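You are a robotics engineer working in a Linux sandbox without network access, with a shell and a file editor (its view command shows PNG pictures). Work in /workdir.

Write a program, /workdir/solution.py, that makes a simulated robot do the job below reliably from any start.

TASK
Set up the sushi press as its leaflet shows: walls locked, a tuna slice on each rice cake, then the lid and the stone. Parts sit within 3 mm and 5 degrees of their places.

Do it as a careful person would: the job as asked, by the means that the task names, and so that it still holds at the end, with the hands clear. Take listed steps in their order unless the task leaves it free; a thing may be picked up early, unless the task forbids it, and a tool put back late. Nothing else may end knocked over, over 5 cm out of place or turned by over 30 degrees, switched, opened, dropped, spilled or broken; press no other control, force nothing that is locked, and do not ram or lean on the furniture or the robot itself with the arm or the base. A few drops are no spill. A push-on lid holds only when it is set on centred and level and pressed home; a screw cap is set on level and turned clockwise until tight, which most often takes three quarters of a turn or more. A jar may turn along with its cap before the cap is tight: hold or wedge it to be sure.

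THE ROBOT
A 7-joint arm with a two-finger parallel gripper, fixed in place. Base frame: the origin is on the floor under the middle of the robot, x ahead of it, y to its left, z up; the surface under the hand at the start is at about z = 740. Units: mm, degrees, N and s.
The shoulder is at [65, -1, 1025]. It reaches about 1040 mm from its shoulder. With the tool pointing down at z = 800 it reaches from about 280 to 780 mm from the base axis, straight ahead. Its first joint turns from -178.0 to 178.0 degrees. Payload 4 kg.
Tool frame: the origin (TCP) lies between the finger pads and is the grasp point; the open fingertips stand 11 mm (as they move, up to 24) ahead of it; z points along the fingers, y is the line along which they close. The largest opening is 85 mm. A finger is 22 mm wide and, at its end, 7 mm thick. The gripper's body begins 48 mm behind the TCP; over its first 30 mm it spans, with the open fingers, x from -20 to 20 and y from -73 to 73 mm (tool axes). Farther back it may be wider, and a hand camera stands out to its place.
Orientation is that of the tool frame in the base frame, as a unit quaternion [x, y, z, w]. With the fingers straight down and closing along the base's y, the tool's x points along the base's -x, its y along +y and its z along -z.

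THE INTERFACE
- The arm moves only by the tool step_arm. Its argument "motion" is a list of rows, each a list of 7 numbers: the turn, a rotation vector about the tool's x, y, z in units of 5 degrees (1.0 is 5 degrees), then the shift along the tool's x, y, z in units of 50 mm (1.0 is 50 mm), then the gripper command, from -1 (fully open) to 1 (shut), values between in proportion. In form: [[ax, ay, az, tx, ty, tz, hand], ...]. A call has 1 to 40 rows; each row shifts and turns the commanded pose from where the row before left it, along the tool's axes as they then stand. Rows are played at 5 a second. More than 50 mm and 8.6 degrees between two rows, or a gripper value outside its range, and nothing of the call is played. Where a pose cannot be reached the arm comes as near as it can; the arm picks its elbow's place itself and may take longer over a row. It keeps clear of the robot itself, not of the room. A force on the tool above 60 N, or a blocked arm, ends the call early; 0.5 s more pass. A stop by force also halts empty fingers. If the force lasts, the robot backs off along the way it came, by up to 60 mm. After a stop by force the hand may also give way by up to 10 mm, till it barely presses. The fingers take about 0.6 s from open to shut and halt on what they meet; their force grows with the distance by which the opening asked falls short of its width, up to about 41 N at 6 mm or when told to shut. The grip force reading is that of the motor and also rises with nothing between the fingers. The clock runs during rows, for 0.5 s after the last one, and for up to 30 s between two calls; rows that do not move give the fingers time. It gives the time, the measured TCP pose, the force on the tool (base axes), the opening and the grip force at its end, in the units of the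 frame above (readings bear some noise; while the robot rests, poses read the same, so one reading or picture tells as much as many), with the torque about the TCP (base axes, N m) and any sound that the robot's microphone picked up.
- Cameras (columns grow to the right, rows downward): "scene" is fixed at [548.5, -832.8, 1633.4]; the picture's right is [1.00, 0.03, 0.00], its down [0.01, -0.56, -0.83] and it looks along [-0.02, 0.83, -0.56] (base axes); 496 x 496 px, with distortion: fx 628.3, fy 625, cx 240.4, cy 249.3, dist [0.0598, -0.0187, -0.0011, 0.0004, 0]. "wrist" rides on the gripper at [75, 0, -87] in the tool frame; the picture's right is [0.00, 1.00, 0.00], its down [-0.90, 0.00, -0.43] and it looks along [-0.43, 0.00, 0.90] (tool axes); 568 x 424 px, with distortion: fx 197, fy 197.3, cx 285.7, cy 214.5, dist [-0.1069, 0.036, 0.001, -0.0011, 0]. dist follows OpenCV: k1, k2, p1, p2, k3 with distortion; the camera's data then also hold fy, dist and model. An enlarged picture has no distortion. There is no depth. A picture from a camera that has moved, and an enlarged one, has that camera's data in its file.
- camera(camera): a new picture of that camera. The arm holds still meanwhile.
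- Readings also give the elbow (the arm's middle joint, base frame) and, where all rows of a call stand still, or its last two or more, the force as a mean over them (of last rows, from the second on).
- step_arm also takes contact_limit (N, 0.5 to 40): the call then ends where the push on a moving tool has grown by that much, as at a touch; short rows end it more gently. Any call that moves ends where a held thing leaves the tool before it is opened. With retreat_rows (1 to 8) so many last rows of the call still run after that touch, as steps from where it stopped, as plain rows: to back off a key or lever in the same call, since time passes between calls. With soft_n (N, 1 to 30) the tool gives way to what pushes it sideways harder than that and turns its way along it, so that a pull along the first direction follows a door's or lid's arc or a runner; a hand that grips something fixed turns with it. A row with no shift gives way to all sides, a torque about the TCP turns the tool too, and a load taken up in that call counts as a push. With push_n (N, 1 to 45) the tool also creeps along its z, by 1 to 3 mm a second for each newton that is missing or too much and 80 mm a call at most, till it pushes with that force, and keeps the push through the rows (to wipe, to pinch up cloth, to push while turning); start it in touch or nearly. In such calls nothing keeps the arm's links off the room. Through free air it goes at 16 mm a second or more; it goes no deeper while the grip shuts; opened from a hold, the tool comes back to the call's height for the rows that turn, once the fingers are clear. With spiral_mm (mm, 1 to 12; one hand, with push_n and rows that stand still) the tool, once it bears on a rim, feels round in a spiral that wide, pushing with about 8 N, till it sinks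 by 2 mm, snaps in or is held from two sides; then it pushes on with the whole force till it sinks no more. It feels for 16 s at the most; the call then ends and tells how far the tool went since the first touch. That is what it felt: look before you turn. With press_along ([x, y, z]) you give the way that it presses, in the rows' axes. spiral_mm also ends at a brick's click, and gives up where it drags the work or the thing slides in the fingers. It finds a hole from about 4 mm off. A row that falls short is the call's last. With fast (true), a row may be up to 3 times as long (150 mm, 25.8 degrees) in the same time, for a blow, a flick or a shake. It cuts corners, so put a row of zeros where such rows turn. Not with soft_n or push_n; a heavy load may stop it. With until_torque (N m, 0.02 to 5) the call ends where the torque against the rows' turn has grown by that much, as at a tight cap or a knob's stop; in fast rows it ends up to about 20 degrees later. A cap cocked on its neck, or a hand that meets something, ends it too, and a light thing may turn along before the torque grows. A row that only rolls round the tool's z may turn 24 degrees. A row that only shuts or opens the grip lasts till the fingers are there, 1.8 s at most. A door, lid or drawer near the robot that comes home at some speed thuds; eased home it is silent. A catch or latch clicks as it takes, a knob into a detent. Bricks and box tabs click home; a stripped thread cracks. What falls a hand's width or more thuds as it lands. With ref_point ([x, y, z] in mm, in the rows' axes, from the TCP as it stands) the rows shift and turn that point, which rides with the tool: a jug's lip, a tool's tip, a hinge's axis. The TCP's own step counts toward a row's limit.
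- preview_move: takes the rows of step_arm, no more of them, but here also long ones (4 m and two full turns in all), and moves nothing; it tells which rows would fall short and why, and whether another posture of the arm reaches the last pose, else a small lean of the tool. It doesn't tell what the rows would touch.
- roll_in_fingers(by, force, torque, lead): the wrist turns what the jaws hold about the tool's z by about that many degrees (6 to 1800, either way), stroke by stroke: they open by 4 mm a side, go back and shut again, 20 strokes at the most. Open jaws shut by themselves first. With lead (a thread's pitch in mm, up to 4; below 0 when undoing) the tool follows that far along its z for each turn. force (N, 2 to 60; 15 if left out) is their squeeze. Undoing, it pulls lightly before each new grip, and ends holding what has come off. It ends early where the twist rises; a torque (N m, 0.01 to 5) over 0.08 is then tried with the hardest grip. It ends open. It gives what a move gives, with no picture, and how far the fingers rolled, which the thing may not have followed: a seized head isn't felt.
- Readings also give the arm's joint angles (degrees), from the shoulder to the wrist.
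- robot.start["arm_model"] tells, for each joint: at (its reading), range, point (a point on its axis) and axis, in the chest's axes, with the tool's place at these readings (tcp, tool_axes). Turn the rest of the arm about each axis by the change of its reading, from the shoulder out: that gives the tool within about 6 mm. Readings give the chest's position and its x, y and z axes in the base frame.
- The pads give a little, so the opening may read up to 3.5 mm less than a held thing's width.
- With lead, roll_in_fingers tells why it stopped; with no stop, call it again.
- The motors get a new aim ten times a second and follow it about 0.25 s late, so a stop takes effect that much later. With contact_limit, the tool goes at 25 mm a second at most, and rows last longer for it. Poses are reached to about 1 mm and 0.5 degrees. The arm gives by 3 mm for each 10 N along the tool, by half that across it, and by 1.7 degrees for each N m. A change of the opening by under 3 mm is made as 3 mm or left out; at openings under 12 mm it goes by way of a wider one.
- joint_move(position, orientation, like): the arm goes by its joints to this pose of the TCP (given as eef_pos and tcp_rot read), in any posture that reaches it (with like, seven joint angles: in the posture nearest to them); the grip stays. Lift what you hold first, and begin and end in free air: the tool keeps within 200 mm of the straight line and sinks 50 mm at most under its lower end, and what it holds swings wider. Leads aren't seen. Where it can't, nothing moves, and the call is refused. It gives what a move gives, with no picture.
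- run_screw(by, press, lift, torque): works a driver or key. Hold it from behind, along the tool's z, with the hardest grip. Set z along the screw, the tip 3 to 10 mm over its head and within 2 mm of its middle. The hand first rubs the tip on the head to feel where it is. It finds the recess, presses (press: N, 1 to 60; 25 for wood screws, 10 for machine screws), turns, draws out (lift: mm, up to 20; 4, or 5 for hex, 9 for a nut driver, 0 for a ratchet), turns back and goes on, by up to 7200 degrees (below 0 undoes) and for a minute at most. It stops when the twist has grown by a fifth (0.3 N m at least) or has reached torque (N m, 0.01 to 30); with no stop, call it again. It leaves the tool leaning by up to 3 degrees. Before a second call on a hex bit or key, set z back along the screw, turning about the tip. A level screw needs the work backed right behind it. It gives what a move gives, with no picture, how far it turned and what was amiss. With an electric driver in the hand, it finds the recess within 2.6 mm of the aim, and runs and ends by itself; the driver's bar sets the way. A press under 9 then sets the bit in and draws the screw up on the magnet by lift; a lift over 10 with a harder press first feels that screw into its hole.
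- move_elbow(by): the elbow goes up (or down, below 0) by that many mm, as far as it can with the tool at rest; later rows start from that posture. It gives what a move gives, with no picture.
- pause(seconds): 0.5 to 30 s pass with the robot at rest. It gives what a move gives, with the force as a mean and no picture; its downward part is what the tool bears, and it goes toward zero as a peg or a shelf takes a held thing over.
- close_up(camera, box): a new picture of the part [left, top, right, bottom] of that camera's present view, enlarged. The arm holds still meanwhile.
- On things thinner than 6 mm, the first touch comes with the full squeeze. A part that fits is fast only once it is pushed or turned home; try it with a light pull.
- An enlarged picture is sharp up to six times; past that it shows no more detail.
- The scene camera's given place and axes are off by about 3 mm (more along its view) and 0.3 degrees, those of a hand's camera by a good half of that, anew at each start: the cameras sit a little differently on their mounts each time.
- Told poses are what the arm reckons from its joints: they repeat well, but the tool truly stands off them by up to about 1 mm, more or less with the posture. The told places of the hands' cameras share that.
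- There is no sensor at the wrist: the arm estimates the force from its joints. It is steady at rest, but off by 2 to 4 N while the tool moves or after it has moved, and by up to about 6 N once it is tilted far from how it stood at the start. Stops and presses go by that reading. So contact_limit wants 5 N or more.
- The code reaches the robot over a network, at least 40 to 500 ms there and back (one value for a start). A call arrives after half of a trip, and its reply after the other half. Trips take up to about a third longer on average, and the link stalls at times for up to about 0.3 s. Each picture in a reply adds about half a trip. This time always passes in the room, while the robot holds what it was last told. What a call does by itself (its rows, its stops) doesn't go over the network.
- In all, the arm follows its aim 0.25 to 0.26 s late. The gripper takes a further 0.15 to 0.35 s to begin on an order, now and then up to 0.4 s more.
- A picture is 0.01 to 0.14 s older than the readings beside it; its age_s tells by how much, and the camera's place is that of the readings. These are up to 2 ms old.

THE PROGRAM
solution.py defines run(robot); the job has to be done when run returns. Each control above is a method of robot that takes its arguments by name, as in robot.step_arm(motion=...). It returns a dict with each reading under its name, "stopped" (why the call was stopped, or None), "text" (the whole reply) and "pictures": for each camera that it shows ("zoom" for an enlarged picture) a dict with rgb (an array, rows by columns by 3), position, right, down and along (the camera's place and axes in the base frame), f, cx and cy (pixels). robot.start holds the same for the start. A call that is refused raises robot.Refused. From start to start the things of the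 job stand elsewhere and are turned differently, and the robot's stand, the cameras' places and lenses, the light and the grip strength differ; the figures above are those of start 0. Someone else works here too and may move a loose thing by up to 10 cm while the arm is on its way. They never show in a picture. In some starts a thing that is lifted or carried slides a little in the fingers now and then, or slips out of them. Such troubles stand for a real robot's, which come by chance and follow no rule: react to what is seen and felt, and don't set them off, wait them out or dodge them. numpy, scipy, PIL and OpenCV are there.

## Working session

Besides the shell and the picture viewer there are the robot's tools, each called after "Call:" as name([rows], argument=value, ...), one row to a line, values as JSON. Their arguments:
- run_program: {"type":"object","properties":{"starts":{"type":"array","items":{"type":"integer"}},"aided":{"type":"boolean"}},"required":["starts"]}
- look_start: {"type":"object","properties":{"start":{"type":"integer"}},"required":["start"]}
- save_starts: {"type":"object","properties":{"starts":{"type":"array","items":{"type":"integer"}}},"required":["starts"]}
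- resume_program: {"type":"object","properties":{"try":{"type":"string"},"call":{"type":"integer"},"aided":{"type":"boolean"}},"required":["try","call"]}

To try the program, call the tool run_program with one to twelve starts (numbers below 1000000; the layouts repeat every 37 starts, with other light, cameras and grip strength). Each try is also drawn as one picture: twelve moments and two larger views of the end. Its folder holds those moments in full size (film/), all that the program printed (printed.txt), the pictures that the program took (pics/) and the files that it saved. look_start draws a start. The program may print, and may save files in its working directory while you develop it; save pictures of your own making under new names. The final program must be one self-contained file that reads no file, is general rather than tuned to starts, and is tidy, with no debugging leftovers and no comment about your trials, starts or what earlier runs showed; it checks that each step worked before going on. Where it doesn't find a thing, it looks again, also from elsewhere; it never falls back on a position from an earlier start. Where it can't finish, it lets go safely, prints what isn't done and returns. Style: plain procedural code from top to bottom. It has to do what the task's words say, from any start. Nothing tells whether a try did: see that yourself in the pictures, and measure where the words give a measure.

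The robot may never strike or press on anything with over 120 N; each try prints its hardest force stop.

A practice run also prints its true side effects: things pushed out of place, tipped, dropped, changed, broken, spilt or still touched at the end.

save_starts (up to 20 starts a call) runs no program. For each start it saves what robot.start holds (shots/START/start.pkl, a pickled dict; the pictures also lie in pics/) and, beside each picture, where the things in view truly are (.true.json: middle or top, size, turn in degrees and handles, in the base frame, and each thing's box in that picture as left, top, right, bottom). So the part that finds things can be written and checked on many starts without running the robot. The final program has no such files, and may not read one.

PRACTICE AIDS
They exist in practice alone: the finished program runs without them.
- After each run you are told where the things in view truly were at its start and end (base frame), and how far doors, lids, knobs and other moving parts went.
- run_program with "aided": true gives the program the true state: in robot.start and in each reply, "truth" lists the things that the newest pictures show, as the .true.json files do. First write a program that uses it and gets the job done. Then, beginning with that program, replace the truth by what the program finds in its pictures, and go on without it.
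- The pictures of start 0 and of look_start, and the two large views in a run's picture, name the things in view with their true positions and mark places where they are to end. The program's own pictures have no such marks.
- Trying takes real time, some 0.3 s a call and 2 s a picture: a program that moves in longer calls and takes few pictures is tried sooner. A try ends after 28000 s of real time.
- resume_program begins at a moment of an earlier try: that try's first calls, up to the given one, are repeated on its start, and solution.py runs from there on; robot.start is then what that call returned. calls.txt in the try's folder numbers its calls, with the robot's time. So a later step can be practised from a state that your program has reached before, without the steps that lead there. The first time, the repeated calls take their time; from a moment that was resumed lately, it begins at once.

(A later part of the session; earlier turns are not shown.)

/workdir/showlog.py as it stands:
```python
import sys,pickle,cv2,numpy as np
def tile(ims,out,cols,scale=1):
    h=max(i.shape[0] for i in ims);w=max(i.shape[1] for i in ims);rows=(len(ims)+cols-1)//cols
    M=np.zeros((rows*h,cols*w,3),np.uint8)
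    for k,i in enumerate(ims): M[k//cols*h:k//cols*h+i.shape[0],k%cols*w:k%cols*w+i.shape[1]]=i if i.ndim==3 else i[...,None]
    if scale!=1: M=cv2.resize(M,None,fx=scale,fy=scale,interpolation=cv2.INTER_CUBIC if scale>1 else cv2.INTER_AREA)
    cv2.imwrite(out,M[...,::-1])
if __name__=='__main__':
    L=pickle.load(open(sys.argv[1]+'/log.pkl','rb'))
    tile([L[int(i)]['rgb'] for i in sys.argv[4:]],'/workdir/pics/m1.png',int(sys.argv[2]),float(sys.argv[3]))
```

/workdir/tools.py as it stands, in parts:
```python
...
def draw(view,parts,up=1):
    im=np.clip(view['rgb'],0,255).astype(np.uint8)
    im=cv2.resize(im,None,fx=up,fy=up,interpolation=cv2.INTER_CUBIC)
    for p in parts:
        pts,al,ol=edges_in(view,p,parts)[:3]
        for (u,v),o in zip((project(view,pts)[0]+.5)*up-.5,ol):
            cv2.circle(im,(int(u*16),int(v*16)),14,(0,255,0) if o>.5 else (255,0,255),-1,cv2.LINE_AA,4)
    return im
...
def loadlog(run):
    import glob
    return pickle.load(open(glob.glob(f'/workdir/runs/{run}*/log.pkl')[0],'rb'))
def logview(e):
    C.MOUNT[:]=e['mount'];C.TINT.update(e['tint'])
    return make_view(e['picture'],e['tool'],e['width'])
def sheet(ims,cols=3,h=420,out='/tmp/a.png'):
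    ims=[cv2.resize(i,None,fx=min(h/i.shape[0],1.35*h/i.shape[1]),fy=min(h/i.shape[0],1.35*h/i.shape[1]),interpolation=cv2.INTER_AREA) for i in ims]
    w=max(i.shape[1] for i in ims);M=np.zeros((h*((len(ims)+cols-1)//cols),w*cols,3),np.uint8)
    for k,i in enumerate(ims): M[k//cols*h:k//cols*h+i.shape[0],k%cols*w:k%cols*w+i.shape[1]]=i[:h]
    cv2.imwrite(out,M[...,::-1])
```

```bash
cd /workdir && ls runs/010_start3 | tr '\n' ' '; grep -v '^       ' runs/010_start1/printed.txt | sed -n 101,150p | cut -c1-170; python - <<'E'
from tools import *
L=loadlog('010_start1')
print([(i,e['tag']) for i,e in enumerate(L)][40:66])
ims=[]
for n in (41,42,43,44,51,52,53,54,62):
    e=L[n];v=logview(e);ims.append(draw(v,e.get('after',e)['parts']))
sheet(ims)
E
```

```text
o020_inspect.jpg o021_inspect.jpg o022_hover.jpg o023_put.jpg o024_sits.jpg o025_inspect.jpg o026_inspect.jpg o027_hover.jpg o028_put.jpg o029_sits.jpg o030_inspect.jpg o031_inspect.jpg o032_hover.jpg o033_put.jpg o034_sits.jpg o035_inspect.jpg o036_inspect.jpg o037_hover.jpg o038_put.jpg o039_sits.jpg o040_inspect.jpg o041_inspect.jpg o042_hover.jpg o043_put.jpg o044_put.jpg o045_put.jpg o046_near.jpg o047_near.jpg o048_near.jpg o049_near.jpg o050_inspect.jpg o051_inspect.jpg o052_hover.jpg o053_put.jpg o054_put.jpg o055_put.jpg o056_near.jpg o057_near.jpg o058_near.jpg o059_near.jpg o060_inspect.jpg o061_inspect.jpg o062_hover.jpg o063_put.jpg o064_put.jpg o065_near.jpg o066_near.jpg o067_near.jpg o068_near.jpg o069_inspect.jpg o070_inspect.jpg o071_hover.jpg o072_put.jpg o073_put.jpg o074_put.jpg o075_near.jpg o076_near.jpg o077_near.jpg o078_near.jpg o079_inspect.jpg o080_inspect.jpg o081_hover.jpg o082_put.jpg o083_put.jpg o084_put.jpg o085_near.jpg o086_near.jpg o087_near.jpg o088_near.jpg o089_inspect.jpg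 o090_inspect.jpg o091_hover.jpg o092_put.jpg o093_put.jpg o094_near.jpg o095_near.jpg o096_near.jpg o097_near.jpg o098_inspect.jpg o099_inspect.jpg o100_hover.jpg o101_put.jpg o102_put.jpg o103_put.jpg o104_near.jpg o105_near.jpg o106_near.jpg o107_near.jpg o108_inspect.jpg o109_inspect.jpg o110_hover.jpg o111_put.jpg o112_put.jpg o113_put.jpg o114_near.jpg o115_near.jpg o116_near.jpg o117_near.jpg o118_inspect.jpg o119_inspect.jpg o120_hover.jpg o121_put.jpg o122_put.jpg o123_put.jpg o124_near.jpg o125_near.jpg o126_near.jpg o127_near.jpg o128_inspect.jpg o129_inspect.jpg o130_hover.jpg o131_put.jpg o132_put.jpg o133_near.jpg o134_near.jpg o135_near.jpg o136_near.jpg o137_put.jpg o138_near.jpg o139_near.jpg o140_near.jpg o141_near.jpg o142_put.jpg o143_near.jpg o144_near.jpg o145_near.jpg o146_near.jpg o147_near.jpg o148_near.jpg o149_near.jpg o150_near.jpg o151_inspect.jpg o152_inspect.jpg pics printed.txt solution.py Trying again: the rice cake doesn't show in the fingers
[ 318.1]   feel short 0.00 side [-0.28  0.04 -0.02] F [-0.6, 0.0, 0.3] 
[ 319.3]   opening 56.0 -> (56.0, 0.0)
[ 328.8]   press True [476.98 392.85 752.09] yaw 131.68 tilt 0.02 s0.94
[ 328.8] look_near [374.2  244.71 754.14] cpu 2
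[ 328.8] missing []
[ 333.7] inspect rice cake True [383.34 253.65 748.7 ] yaw 39.78 tilt 7.77 s0.83
[ 333.7] plan stops 0 cpu 0.0 cost 6.3 width 47 open 65 release 59 lift 0.0 grip [ 0.    0.   24.18] from [ 39. 411. 773.  -8.  -0. -89.] to [ 43. 573. 798.   0.   0.  -2
Trying again: the rice cake isn't where it was
[ 348.4]   press True [476.45 392.35 751.95] yaw 131.44 tilt 0.04 s0.97
[ 348.4] look_near [383.31 253.66 748.69] cpu 2
[ 348.4] missing []
[ 353.6] inspect rice cake True [369.61 349.46 750.43] yaw 41.23 tilt 18.08 s0.74
[ 353.6] plan stops 0 cpu 0.0 cost 6.9 width 47 open 65 release 59 lift 0.0 grip [ 0.   -3.35 25.43] from [ 49. 467. 776. -11.   1. -98.] to [ 43. 576. 799.   0.   7.  -2
[ 365.1]   feel short -0.38 side [ 0.34 -0.25  0.47] F [0.6, -0.2, 1.1] 
[ 365.1]   hover [368.68 349.62 750.17] yaw 41.45 tilt 18.09 s0.88 joints [ 82.  49.  43. 101. -30.  44. -76.]
[ 367.2]   opening 41.5 -> (44.5, 0.1)
[ 368.8]   opening 51.0 -> (50.7, 0.0)
[ 369.8]   opening 40.5 -> (42.0, 3.2)
[ 375.9]   in hand False s0.49 slid(tool) [-4.15  0.01  5.28] [-0.  -8.2  0. ] w 42.0 f 3.8 joints [ 51.  52.  17.  63. -13.  75.   6.]
Trying again: the rice cake doesn't show in the fingers
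[ 380.6]   feel short 0.39 side [-0.25 -0.06 -0.39] F [-0.8, -0.6, 0.7] 
[ 381.9]   opening 56.0 -> (55.7, 0.0)
[ 391.5]   press True [475.97 392.08 752.03] yaw 131.52 tilt 0.06 s0.95
[ 391.5] look_near [374.2  244.89 754.77] cpu 2
[ 391.5] missing []
[ 396.5] inspect rice cake True [377.06 247.55 750.78] yaw 40.32 tilt 0.00 s0.67
[ 396.5] plan stops 0 cpu 0.0 cost 6.1 width 47 open 65 release 59 lift 0.0 grip [ 0.    0.   24.18] from [ 38. 402. 775.   0.   0. -88.] to [ 43. 572. 798.  -0.  -0.  -2
[ 405.4]   feel short -0.73 side [0.59 0.79 0.74] F [0.2, -0.1, 0.7] 
[ 405.4]   hover [376.69 247.79 750.76] yaw 40.02 tilt 0.00 s0.62 joints [ 58.  39.  29. 116. -35.  33. -55.]
[ 407.6]   opening 41.5 -> (42.0, 2.3)
[ 414.5]   in hand True s0.84 slid(tool) [-3.11  0.    5.76] [ 0.   -7.94 -0.  ] w 42.0 f 1.8 joints [49. 46. 11. 75. -9. 61.  5.]
[ 414.5]   press True [476.54 391.82 752.02] yaw 131.53 tilt 0.11 s0.88
[ 415.9]   in hand True s0.78 slid(tool) [ 0.38 -0.    0.06] [-0.    0.02  0.  ] w 42.0 f 1.9 joints [ 50.  40.  11.  86. -10.  47.   6.]
[ 415.9]   press True [475.68 391.45 751.99] yaw 131.34 tilt 0.18 s0.94
[ 419.8]   feel short 5.42 side [-0.35 -0.18 -5.42] F [0.1, -0.4, -0.4] stopped in row 9: the force on the tool changed by as much as was asked; the commanded pose now li
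[ 421.2]   in hand False s0.40 slid(tool) [5.23 0.01 6.5 ] [ 0.    7.96 -0.  ] w 42.0 f 1.7 joints [50. 40. 10. 86. -9. 47.  5.]
Trying again: the rice cake doesn't show in the fingers
[ 426.0]   feel short 0.45 side [-0.04  0.59 -0.47] F [0.1, -0.3, 1.2] 
[ 427.2]   opening 56.0 -> (56.8, 0.0)
[ 436.8]   press True [477.42 392.86 752.09] yaw 131.44 tilt 0.32 s0.93
[ 436.8] look_near [373.74 244.32 754.68] cpu 2
[ 436.8] missing []
[ 442.3] inspect rice cake True [376.86 247.37 750.73] yaw 129.04 tilt 0.00 s0.65
[ 442.3] plan stops 0 cpu 0.0 cost 5.9 width 47 open 65 release 59 lift 0.0 grip [ 0.    0.   24.18] from [ 38. 402. 775.  -0.  -0.   1.] to [ 43. 573. 798.   0.   0.  -2
[ 448.0]   feel short 0.40 side [ 0.24 -0.09 -0.4 ] F [-0.1, -1.4, 1.3] 
[ 448.0]   hover [376.04 246.61 750.72] yaw 129.10 tilt 0.00 s0.64 joints [ 42.  37.   6. 116.  -8.  28.   9.]
[ 449.3]   opening 41.5 -> (42.0, 1.3)
[ 450.5]   opening 51.0 -> (51.2, 0.1)
[ 451.8]   opening 40.5 -> (40.9, 2.7)
[(40, 'inspect'), (41, 'inspect'), (42, 'hover'), (43, 'put'), (44, 'put'), (45, 'near'), (46, 'near'), (47, 'near'), (48, 'near'), (49, 'inspect'), (50, 'inspect'), (51, 'hover'), (52, 'put'), (53, 'put'), (54, 'put'), (55, 'near'), (56, 'near'), (57, 'near'), (58, 'near'), (59, 'inspect'), (60, 'inspect'), (61, 'hover'), (62, 'near'), (63, 'near'), (64, 'near'), (65, 'near')]
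```

View /tmp/a.png

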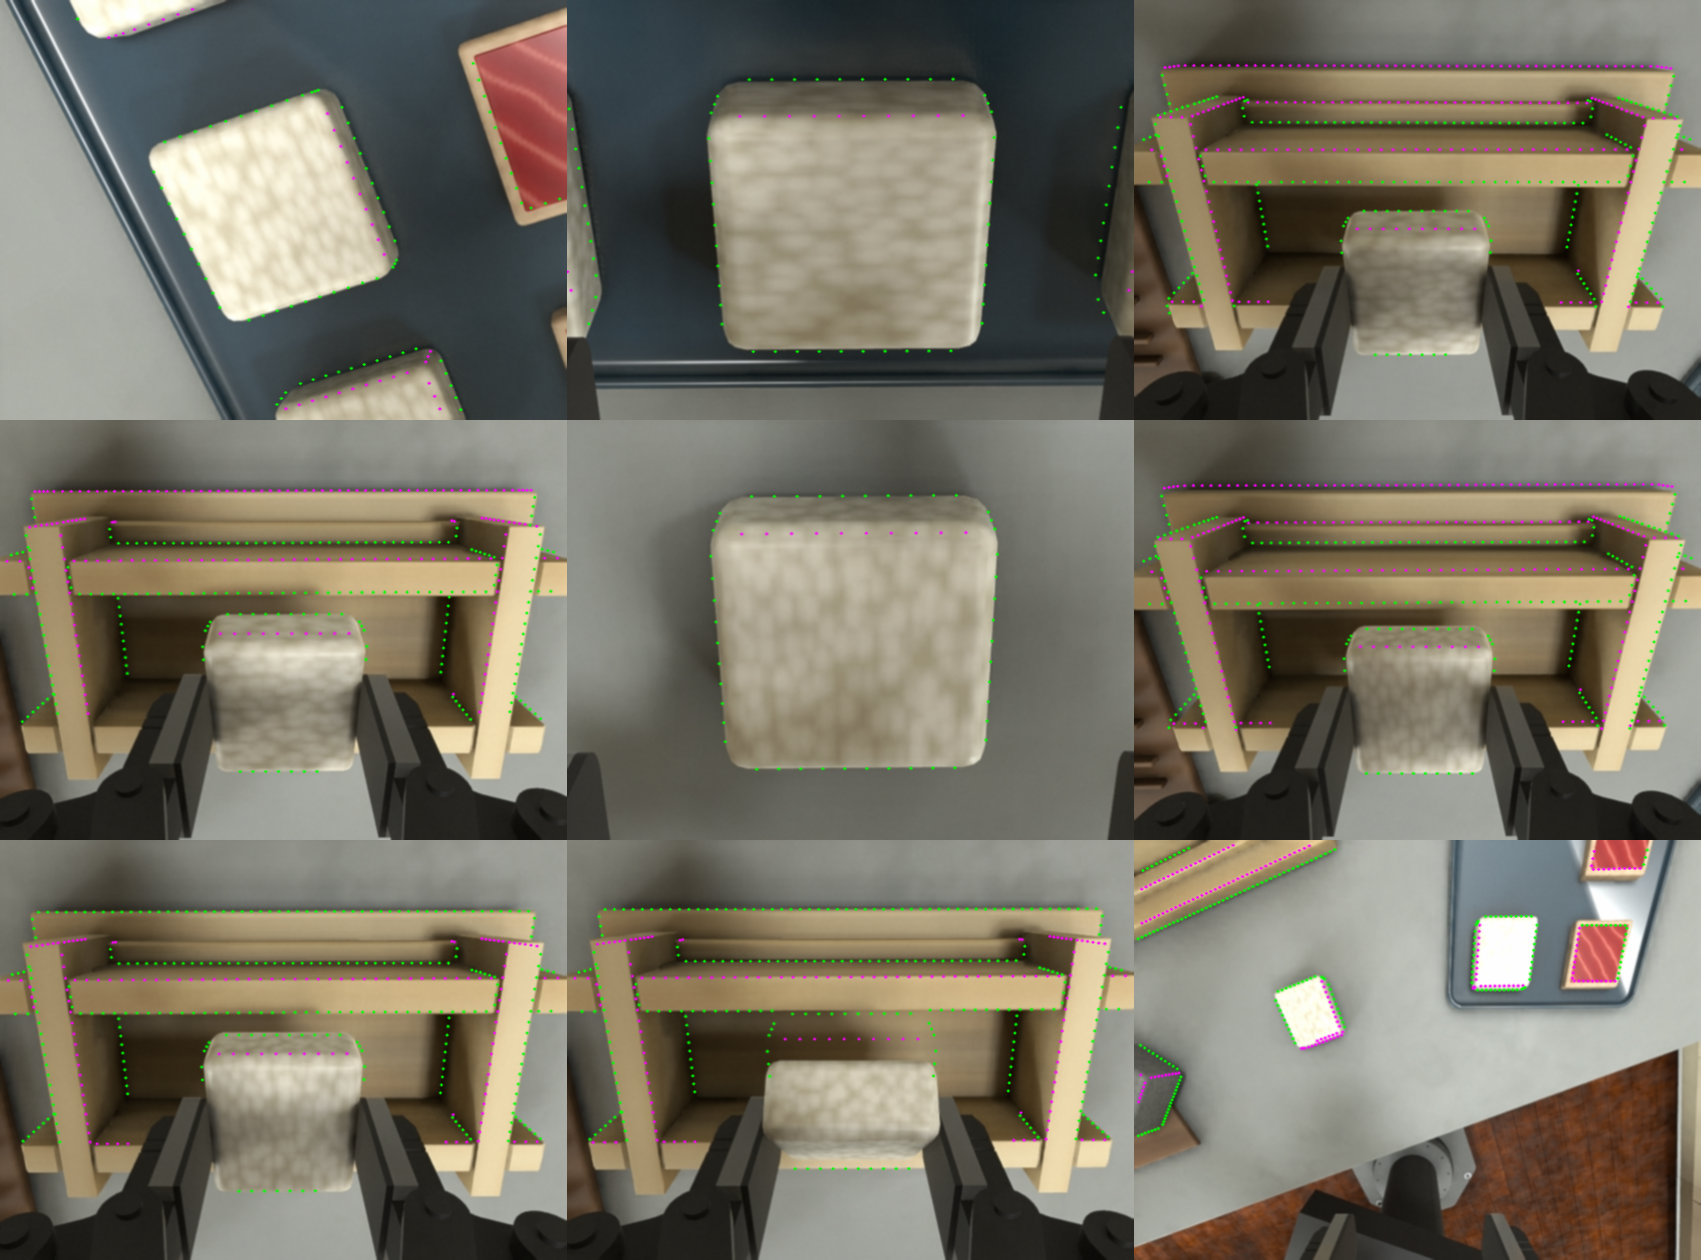

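```bash
cd /workdir
sed -n 1,3p runs/010_start1/calls.txt; awk 'NR>112 && NR<135' runs/010_start1/calls.txt | cut -c1-150; python - <<'E'
from tools import *
L=loadlog('010_start1')
ims=[]
for n in (61,66,67,68,77,78):
    e=L[n];v=logview(e);ims.append(draw(v,e.get('after',e)['parts']));print(n,e['tag'])
sheet(ims,h=330)
E
```

```text
1 5.7 s step_arm
2 5.8 s close_up
3 7.5 s step_arm
113 170.7 s step_arm
114 173.8 s step_arm
115 175.0 s step_arm
116 176.5 s step_arm
117 176.6 s close_up
118 178.4 s step_arm
119 178.5 s close_up
120 180.2 s step_arm
121 180.4 s close_up
122 184.1 s step_arm
123 184.2 s close_up
124 185.2 s step_arm
125 187.8 s step_arm
126 189.3 s step_arm
127 190.5 s step_arm
128 195.6 s step_arm
129 195.7 s close_up
130 197.0 s step_arm
131 197.1 s close_up
132 198.2 s step_arm
133 199.1 s step_arm
134 199.9 s step_arm
61 hover
66 inspect
67 inspect
68 hover
77 inspect
78 hover
```

View /tmp/a.png

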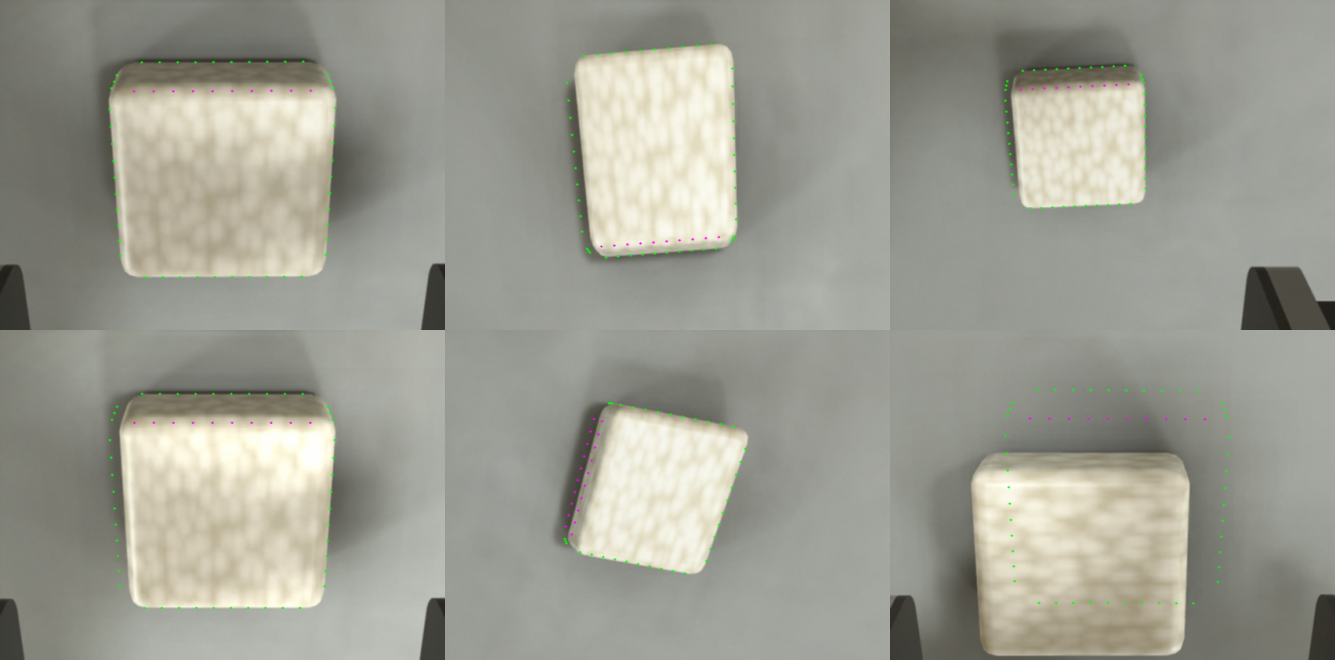

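```bash
cd /workdir && wc -l src/*.py && cat src/a_head.py src/b_shapes.py src/c_fit.py
```

```text
   64 src/a_head.py
   79 src/b_shapes.py
  190 src/c_fit.py
  180 src/d_find.py
  155 src/e_arm.py
  209 src/f_plan.py
  368 src/g_work.py
 1245 total
"""Sets up the sushi press: long walls, short walls, rice, tuna, lid, stone.

The parts are found and measured by fitting their shapes to pictures of the hand's camera.
A pose is a 4 x 4 matrix in the base frame; lengths are in mm and angles in degrees.
"""
import functools
import itertools

import cv2
import numpy as np
from scipy.spatial import ConvexHull
from scipy.spatial.transform import Rotation

TABLE = 740.0
EX, EY, EZ = np.eye(3)


# ---------------------------------------------------------------- poses

def turn(axis, angle):
    """Rotation matrix of a turn about a unit axis."""
    return Rotation.from_rotvec(np.radians(angle) * np.asarray(axis, float)).as_matrix()


def pose(place=(0, 0, 0), axes=np.eye(3)):
    matrix = np.eye(4)
    matrix[:3, :3], matrix[:3, 3] = axes, place
    return matrix


def inverse(matrix):
    return pose(-matrix[:3, :3].T @ matrix[:3, 3], matrix[:3, :3].T)


def apply(matrix, points):
    return np.asarray(points, float) @ matrix[:3, :3].T + matrix[:3, 3]


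def shifted(matrix, by):
    return pose(matrix[:3, 3] + by, matrix[:3, :3])


def unit(vectors):
    return vectors / (np.linalg.norm(vectors, axis=-1, keepdims=True) + 1e-12)


def turn_between(start, end):
    """Rotation vector, in base axes, that takes one pose's axes to the other's."""
    return np.degrees(Rotation.from_matrix(end[:3, :3] @ start[:3, :3].T).as_rotvec())


def nudged(matrix, change):
    """The pose turned about its own origin by change[:3] and shifted by change[3:]."""
    spin = Rotation.from_rotvec(np.radians(change[:3])).as_matrix()
    return pose(matrix[:3, 3] + change[3:], spin @ matrix[:3, :3])


def heading(vector):
    return np.degrees(np.arctan2(vector[1], vector[0]))


def wrapped(angle):
    return (angle + 180) % 360 - 180


# ---------------------------------------------------------------- shapes

def mirrored(x, y, z):
    """A box, given by its three spans, together with its mirror images in x and y."""
    spans = {(tuple(sorted(sx * v for v in x)), tuple(sorted(sy * v for v in y)), z)
             for sx in (1, -1) for sy in (1, -1)}
    return [np.array(span, float).T for span in sorted(spans)]


def within(boxes, points, margin=0.0):
    """Which points lie in one of the boxes, each given by its low and high corner."""
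    points = points[..., None, :]
    return ((points > boxes[:, 0] - margin) & (points < boxes[:, 1] + margin)).all(-1).any(-1)


def spread(low, high, step, inset):
    count = max(1, int(round((high - low - 2 * inset) / step)))
    return low + inset + (np.arange(count) + 0.5) * (high - low - 2 * inset) / count


def shape(boxes, radius, colour):
    """A solid made of boxes, with points along its outer edges and on its faces."""
    boxes = np.array(boxes)
    edges, faces = [], []
    for box, k in itertools.product(boxes, range(3)):
        i, j = (k + 1) % 3, (k + 2) % 3
        ek, ei, ej = np.eye(3)[[k, i, j]]
        for si, sj, t in itertools.product((0, 1), (0, 1), spread(*box[:, k], 4, radius)):
            point = ek * t + ei * box[si, i] + ej * box[sj, j]
            a, b = ei * (2 * si - 1), ej * (2 * sj - 1)
            if not within(boxes, point + 0.3 * np.array([a + b, a - b, b - a])).any():
                edges.append((point, ek, a, b))
        for side, u, v in itertools.product((0, 1), spread(*box[:, i], 8, 1),
                                            spread(*box[:, j], 8, 1)):
            point, normal = ek * box[side, k] + ei * u + ej * v, ek * (2 * side - 1)
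            if not within(boxes, point + 0.3 * normal):
                faces.append((point, normal))
    return {"boxes": boxes, "half": boxes[:, 1].max(0), "radius": radius, "colour": colour,
            "edges": np.array(edges), "faces": np.array(faces)}


SHAPES = {
    "base": shape(mirrored((-110, 110), (-60, 60), (-12, 4))
                  + mirrored((-74.4, 74.4), (-25.4, 25.4), (4, 12))
                  + mirrored((-74.4, 74.4), (38.6, 47.4), (4, 12)), 1.0, "wood"),
    "long wall": shape(mirrored((-102, 102), (-6, 6), (-24, 0))
                       + mirrored((-74.4, 74.4), (-6, 6), (0, 24))
                       + mirrored((87.6, 102), (-6, 6), (0, 24)), 0.6, "wood"),
    "short wall": shape(mirrored((-50, 50), (-6, 6), (0, 24))
                        + mirrored((-25.4, 25.4), (-6, 6), (-24, 0))
                        + mirrored((38.6, 50), (-6, 6), (-24, 0)), 0.6, "wood"),
    "lid": shape(mirrored((-74, 74), (-25, 25), (-17, -1))
                 + mirrored((40, 56), (-20, 20), (-1, 17)), 1.0, "wood"),
    "stone": shape(mirrored((-37, 37), (-23, 23), (-22.5, 22.5)), 4.0, "grey"),
    "rice cake": shape(mirrored((-23.5, 23.5), (-23.5, 23.5), (-10, 10)), 3.6, "rice"),
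    "tuna slice": shape(mirrored((-23, 23), (-23, 23), (-5.5, 5.5)), 0.0, "tuna"),
}
# A slice is measured by the red field on its top.
SHAPES["tuna slice"]["edges"] = np.array([
    edge for edge in shape(mirrored((-19.5, 19.5), (-19.5, 19.5), (5, 5.5)), 0, "")["edges"]
    if edge[0, 2] == 5.5])


def fingertip(width):
    """How far the fingertips stand ahead of the TCP at this opening."""
    return np.sqrt(57.5 ** 2 - (width / 2 - 5.7) ** 2) - 33.0


def hand_boxes(width):
    """The fingers, their links and the gripper's body, in the tool frame."""
    tip, gap = fingertip(width), width / 2
    return np.array(mirrored((-11, 11), (gap, gap + 8), (tip - 7, tip))
                    + mirrored((-11, 11), (gap, gap + 14), (tip - 37, tip - 7))
                    + mirrored((-19.5, 19.5), (gap - 1, gap + 31), (tip - 52, tip - 37))
                    + mirrored((-20, 20), (min(gap, 8), max(gap + 31, 66)), (-80, tip - 52))
                    + mirrored((-20, 20), (-38, 38), (-80, -64))
                    + mirrored((-38, 38), (-45, 45), (-150, -80)))


# ---------------------------------------------------------------- fitting shapes to pictures

MOUNT = np.zeros(6)  # how the hand's camera sits off its told place, in its own axes
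TINT = {}  # the table's colour as each camera sees it


def told_camera(picture):
    axes = np.array([picture[name] for name in ("right", "down", "along")]).T
    return pose(picture["position"], Rotation.from_matrix(axes).as_matrix())


def make_view(picture, tool=None, width=None):
    """A picture without distortion, with its camera's data and the hand's state."""
    rgb, f, cx, cy = picture["rgb"], picture["f"], picture["cx"], picture["cy"]
    if "dist" in picture:
        lens = np.array([[f, 0, cx], [0, picture["fy"], cy], [0, 0, 1]])
        plain = np.array([[f, 0, cx], [0, f, cy], [0, 0, 1]])
        rgb = cv2.undistort(rgb, lens, np.array(picture["dist"], float), None, plain)
    return {"rgb": cv2.GaussianBlur(rgb.astype(np.float32), (0, 0), 0.8), "f": f,
            "centre": np.array([cx, cy]), "told": told_camera(picture), "tool": tool, "width": width}


def camera_of(view):
    return view["told"] if view["tool"] is None else view["told"] @ nudged(np.eye(4), MOUNT)


def project(view, points):
    """Pixels of points, and the points in the camera's frame."""
    local = apply(inverse(camera_of(view)), points)
    return view["centre"] + view["f"] * local[..., :2] / np.maximum(local[..., 2:], 1), local


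def in_picture(view, pixels, border=2):
    size = np.array(view["rgb"].shape[1::-1])
    return ((pixels > border) & (pixels < size - 1 - border)).all(-1)


def sample(image, pixels):
    """Values of an image at a two-dimensional array of pixels."""
    return cv2.remap(image, pixels.astype(np.float32), None, cv2.INTER_LINEAR,
                     borderMode=cv2.BORDER_REPLICATE)


def ramp(value, zero, one):
    return np.clip((value - zero) / (one - zero), 0, 1)


def log_colour(rgb):
    """Redness, yellowness and lightness, as logarithms."""
    return np.log(rgb + 4) @ np.array([[1, 0, 1 / 3], [-1, 1, 1 / 3], [0, -1, 1 / 3]], np.float32)


def learn_tint(views):
    """Takes the commonest grey in one camera's views as the colour of the table."""
    pixels = np.vstack([log_colour(view["rgb"][::4, ::4]).reshape(-1, 3) for view in views])
    greys = pixels[(np.hypot(*pixels[:, :2].T) < 0.22) & (pixels[:, 2] > np.log(50))]
    tint = np.median(greys, 0)
    for _ in range(4):
        tint = np.median(greys[np.argsort(np.hypot(*(greys - tint)[:, :2].T))[:len(greys) // 3]], 0)
    TINT[views[0]["tool"] is None] = tint


def colour_match(view, rgb, colour, in_light=False):
    """How well pixels go with a colour, from 0 to 1. Lightness counts only for things in_light."""
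    red, yellow, light = np.moveaxis(log_colour(rgb) - TINT[view["tool"] is None], -1, 0)
    if colour == "wood":
        return ramp(yellow, 0.08, 0.14) * ramp(red - 0.75 * yellow, 0.08, 0) * ramp(red, -0.12, -0.05)
    if colour == "tuna":
        glare = ramp(light, 0.2, 0.35) * ramp(yellow, 0.1, 0.05) * (not in_light)
        return np.maximum(ramp(red - 1.5 * abs(yellow), 0.05, 0.2), glare)
    if colour == "rice":
        pale = ramp(abs(red - 0.04), 0.2, 0.12) * ramp(abs(yellow - 0.04), 0.24, 0.14)
        return pale * ramp(light, 0.1, 0.25) * ramp(yellow, 0.16, 0.1) if in_light else pale
    plain = ramp(np.hypot(red, yellow), 0.11, 0.06)
    if colour == "table":
        return plain * ramp(light, -0.9, -0.6)
    return plain * ramp(light, 0.1, -0.1) if in_light else ramp(np.hypot(red, yellow), 0.2, 0.1)


def shaded(boxes, place, eye, points, margin=0.0):
    """Which points are hidden from the eye by a solid that stands at this place."""
    back = inverse(place)
    eye = apply(back, eye)
    rays = (apply(back, points) - eye)[:, None, :] + 1e-9
    low, high = (boxes[:, 0] - margin - eye) / rays, (boxes[:, 1] + margin - eye) / rays
    enter, leave = np.minimum(low, high).max(-1), np.maximum(low, high).min(-1)
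    return ((enter < leave) & (enter < 1) & (leave > 0)).any(-1)


def in_sight(view, part, others, points):
    """Which points on a part show in the picture."""
    eye = camera_of(view)[:3, 3]
    seen = in_picture(view, project(view, points)[0], 4)
    seen &= ~shaded(SHAPES[part["kind"]]["boxes"], part["pose"], eye, points)
    for other in others:
        if other is not part and seen.any():
            seen[seen] = ~shaded(SHAPES[other["kind"]]["boxes"], other["pose"], eye, points[seen])
    if view["tool"] is not None:
        seen &= ~shaded(hand_boxes(view["width"]), view["tool"], eye, points, 0.5)
    return seen


def edges_in(view, part, others):
    """The part's edge points in sight: places, directions, worth and indices.

    In the picture, the part lies to the right of each direction.
    """
    model, place = SHAPES[part["kind"]], part["pose"]
    points = apply(place, model["edges"][:, 0])
    along, a, b = (model["edges"][:, k] @ place[:3, :3].T for k in (1, 2, 3))
    to_eye = unit(camera_of(view)[:3, 3] - points)
    facing = np.sort([(to_eye * a).sum(1), (to_eye * b).sum(1)], axis=0)
    outline = facing[0] < 0.0
    weight = np.where(outline, np.where(facing[1] > 0.1, 1.0, 0.3), 0.3 * (facing[0] > 0.1))
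    seen = (facing[1] > 0) & (weight > 0) & in_sight(view, part, others, points + 0.4 * (a + b))
    outward = unit(np.cross(along, to_eye))
    side = np.sign((outward * (a + b)).sum(1, keepdims=True))
    outward, along = side * outward, -side * along
    outward[~outline] = unit(a + b)[~outline]
    points = points + model["radius"] * (outward - a - b)
    return points[seen], along[seen], weight[seen], np.nonzero(seen)[0]


def match_edges(view, points, along, colour, reach):
    """Looks across each edge for the best step in the picture, up to reach (mm) away.

    Gives the distance to it, its strength, and the direction in which the edge point has to
    go to close that distance, all at the point's depth.
    """
    pixels, local = project(view, points)
    tangent = unit(project(view, points + 0.1 * along)[0] - pixels)
    normal = tangent[:, ::-1] * [1, -1]
    scale = local[:, 2] / view["f"]
    count = int(np.clip(reach / np.median(scale), 2.5, 40) * 2)
    steps = np.arange(-count - 2, count + 3) / 2
    line = pixels[:, None] + steps[None, :, None] * normal[:, None]
    profile = sum(sample(view["rgb"], line + k * tangent[:, None]) for k in (-1.5, 0, 1.5)) / 3
    slope = profile[:, 2:] - profile[:, :-2]
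    bright = slope.mean(-1)
    strength = np.sqrt(bright ** 2 + 3 * ((slope - bright[..., None]) ** 2).sum(-1))
    strength /= profile.mean((1, 2))[:, None] + 20
    before, here, after = strength[:, :-2], strength[:, 1:-1], strength[:, 2:]
    inside = sample(view["rgb"], line[:, 2:-2] - 2.5 * normal[:, None])
    sure = 0.25 + 0.75 * colour_match(view, inside, colour)
    worth = here * sure * (here >= before) * (here >= after)
    worth *= np.exp(-(2.4 * steps[2:-2] / count) ** 2)
    best = (np.arange(len(points)), worth.argmax(1))
    bend = np.minimum(before[best] - 2 * here[best] + after[best], -1e-9)
    found = steps[2:-2][best[1]] + np.clip((before[best] - after[best]) / bend / 4, -0.25, 0.25)
    pull = np.c_[normal, -(normal * local[:, :2]).sum(1) / local[:, 2]]
    return found * scale, (here * sure)[best] * (worth[best] > 0), pull, local


def fit(part, views, others=(), reaches=(6, 4, 2.5, 1.5, 1.2), stiff=None, calibrate=False):
    """Moves a part's pose, and on request the camera's mount, onto the edges in the views.

    stiff tells how far the pose may be off its present one, as spreads of the three turns
    and three shifts in the part's own axes.
    """
    first, colour = part["pose"], SHAPES[part["kind"]]["colour"]
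    prior = np.kron(np.eye(2), first[:3, :3].T) / np.array(stiff or [15] * 3 + [15] * 3)[:, None]
    mount_prior = np.diag(1 / np.array([0.2] * 3 + [2.0] * 3)) * (1 if calibrate else 1e4)
    mount_goal = np.zeros(6) if calibrate else MOUNT.copy()
    for reach in reaches:
        rows, gaps, weights = [], [], []
        for view in views:
            points, along, weight, _ = edges_in(view, part, others)
            if len(points) < 4:
                continue
            gap, strength, pull, local = match_edges(view, points, along, colour, reach)
            way = pull @ camera_of(view)[:3, :3].T
            lever = np.radians(np.cross(points - part["pose"][:3, 3], way))
            rows.append(np.c_[lever, way, -np.radians(np.cross(local, pull)), -pull])
            gaps.append(gap)
            weights.append(0.1 * np.clip(strength / 0.06, 0, 1) ** 2 * weight)
        if not rows:
            return
        rows, gaps, weights = np.vstack(rows), np.concatenate(gaps), np.concatenate(weights)
        held = np.block([[prior, np.zeros((6, 6))], [np.zeros((6, 6)), mount_prior]])
        home = np.r_[turn_between(part["pose"], first), first[:3, 3] - part["pose"][:3, 3],
                     mount_goal - MOUNT]
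        change = np.zeros(12)
        for spread_mm in reach * np.array([0.8, 0.5, 0.35, 0.35]):
            trust = weights / (1 + ((gaps - rows @ change) / spread_mm) ** 2) ** 2 / spread_mm
            change = np.linalg.solve((rows.T * trust) @ rows + held.T @ held,
                                     (rows.T * trust) @ gaps + held.T @ held @ home)
        part["pose"] = nudged(part["pose"], change[:6])
        MOUNT[:] += change[6:] * calibrate
```

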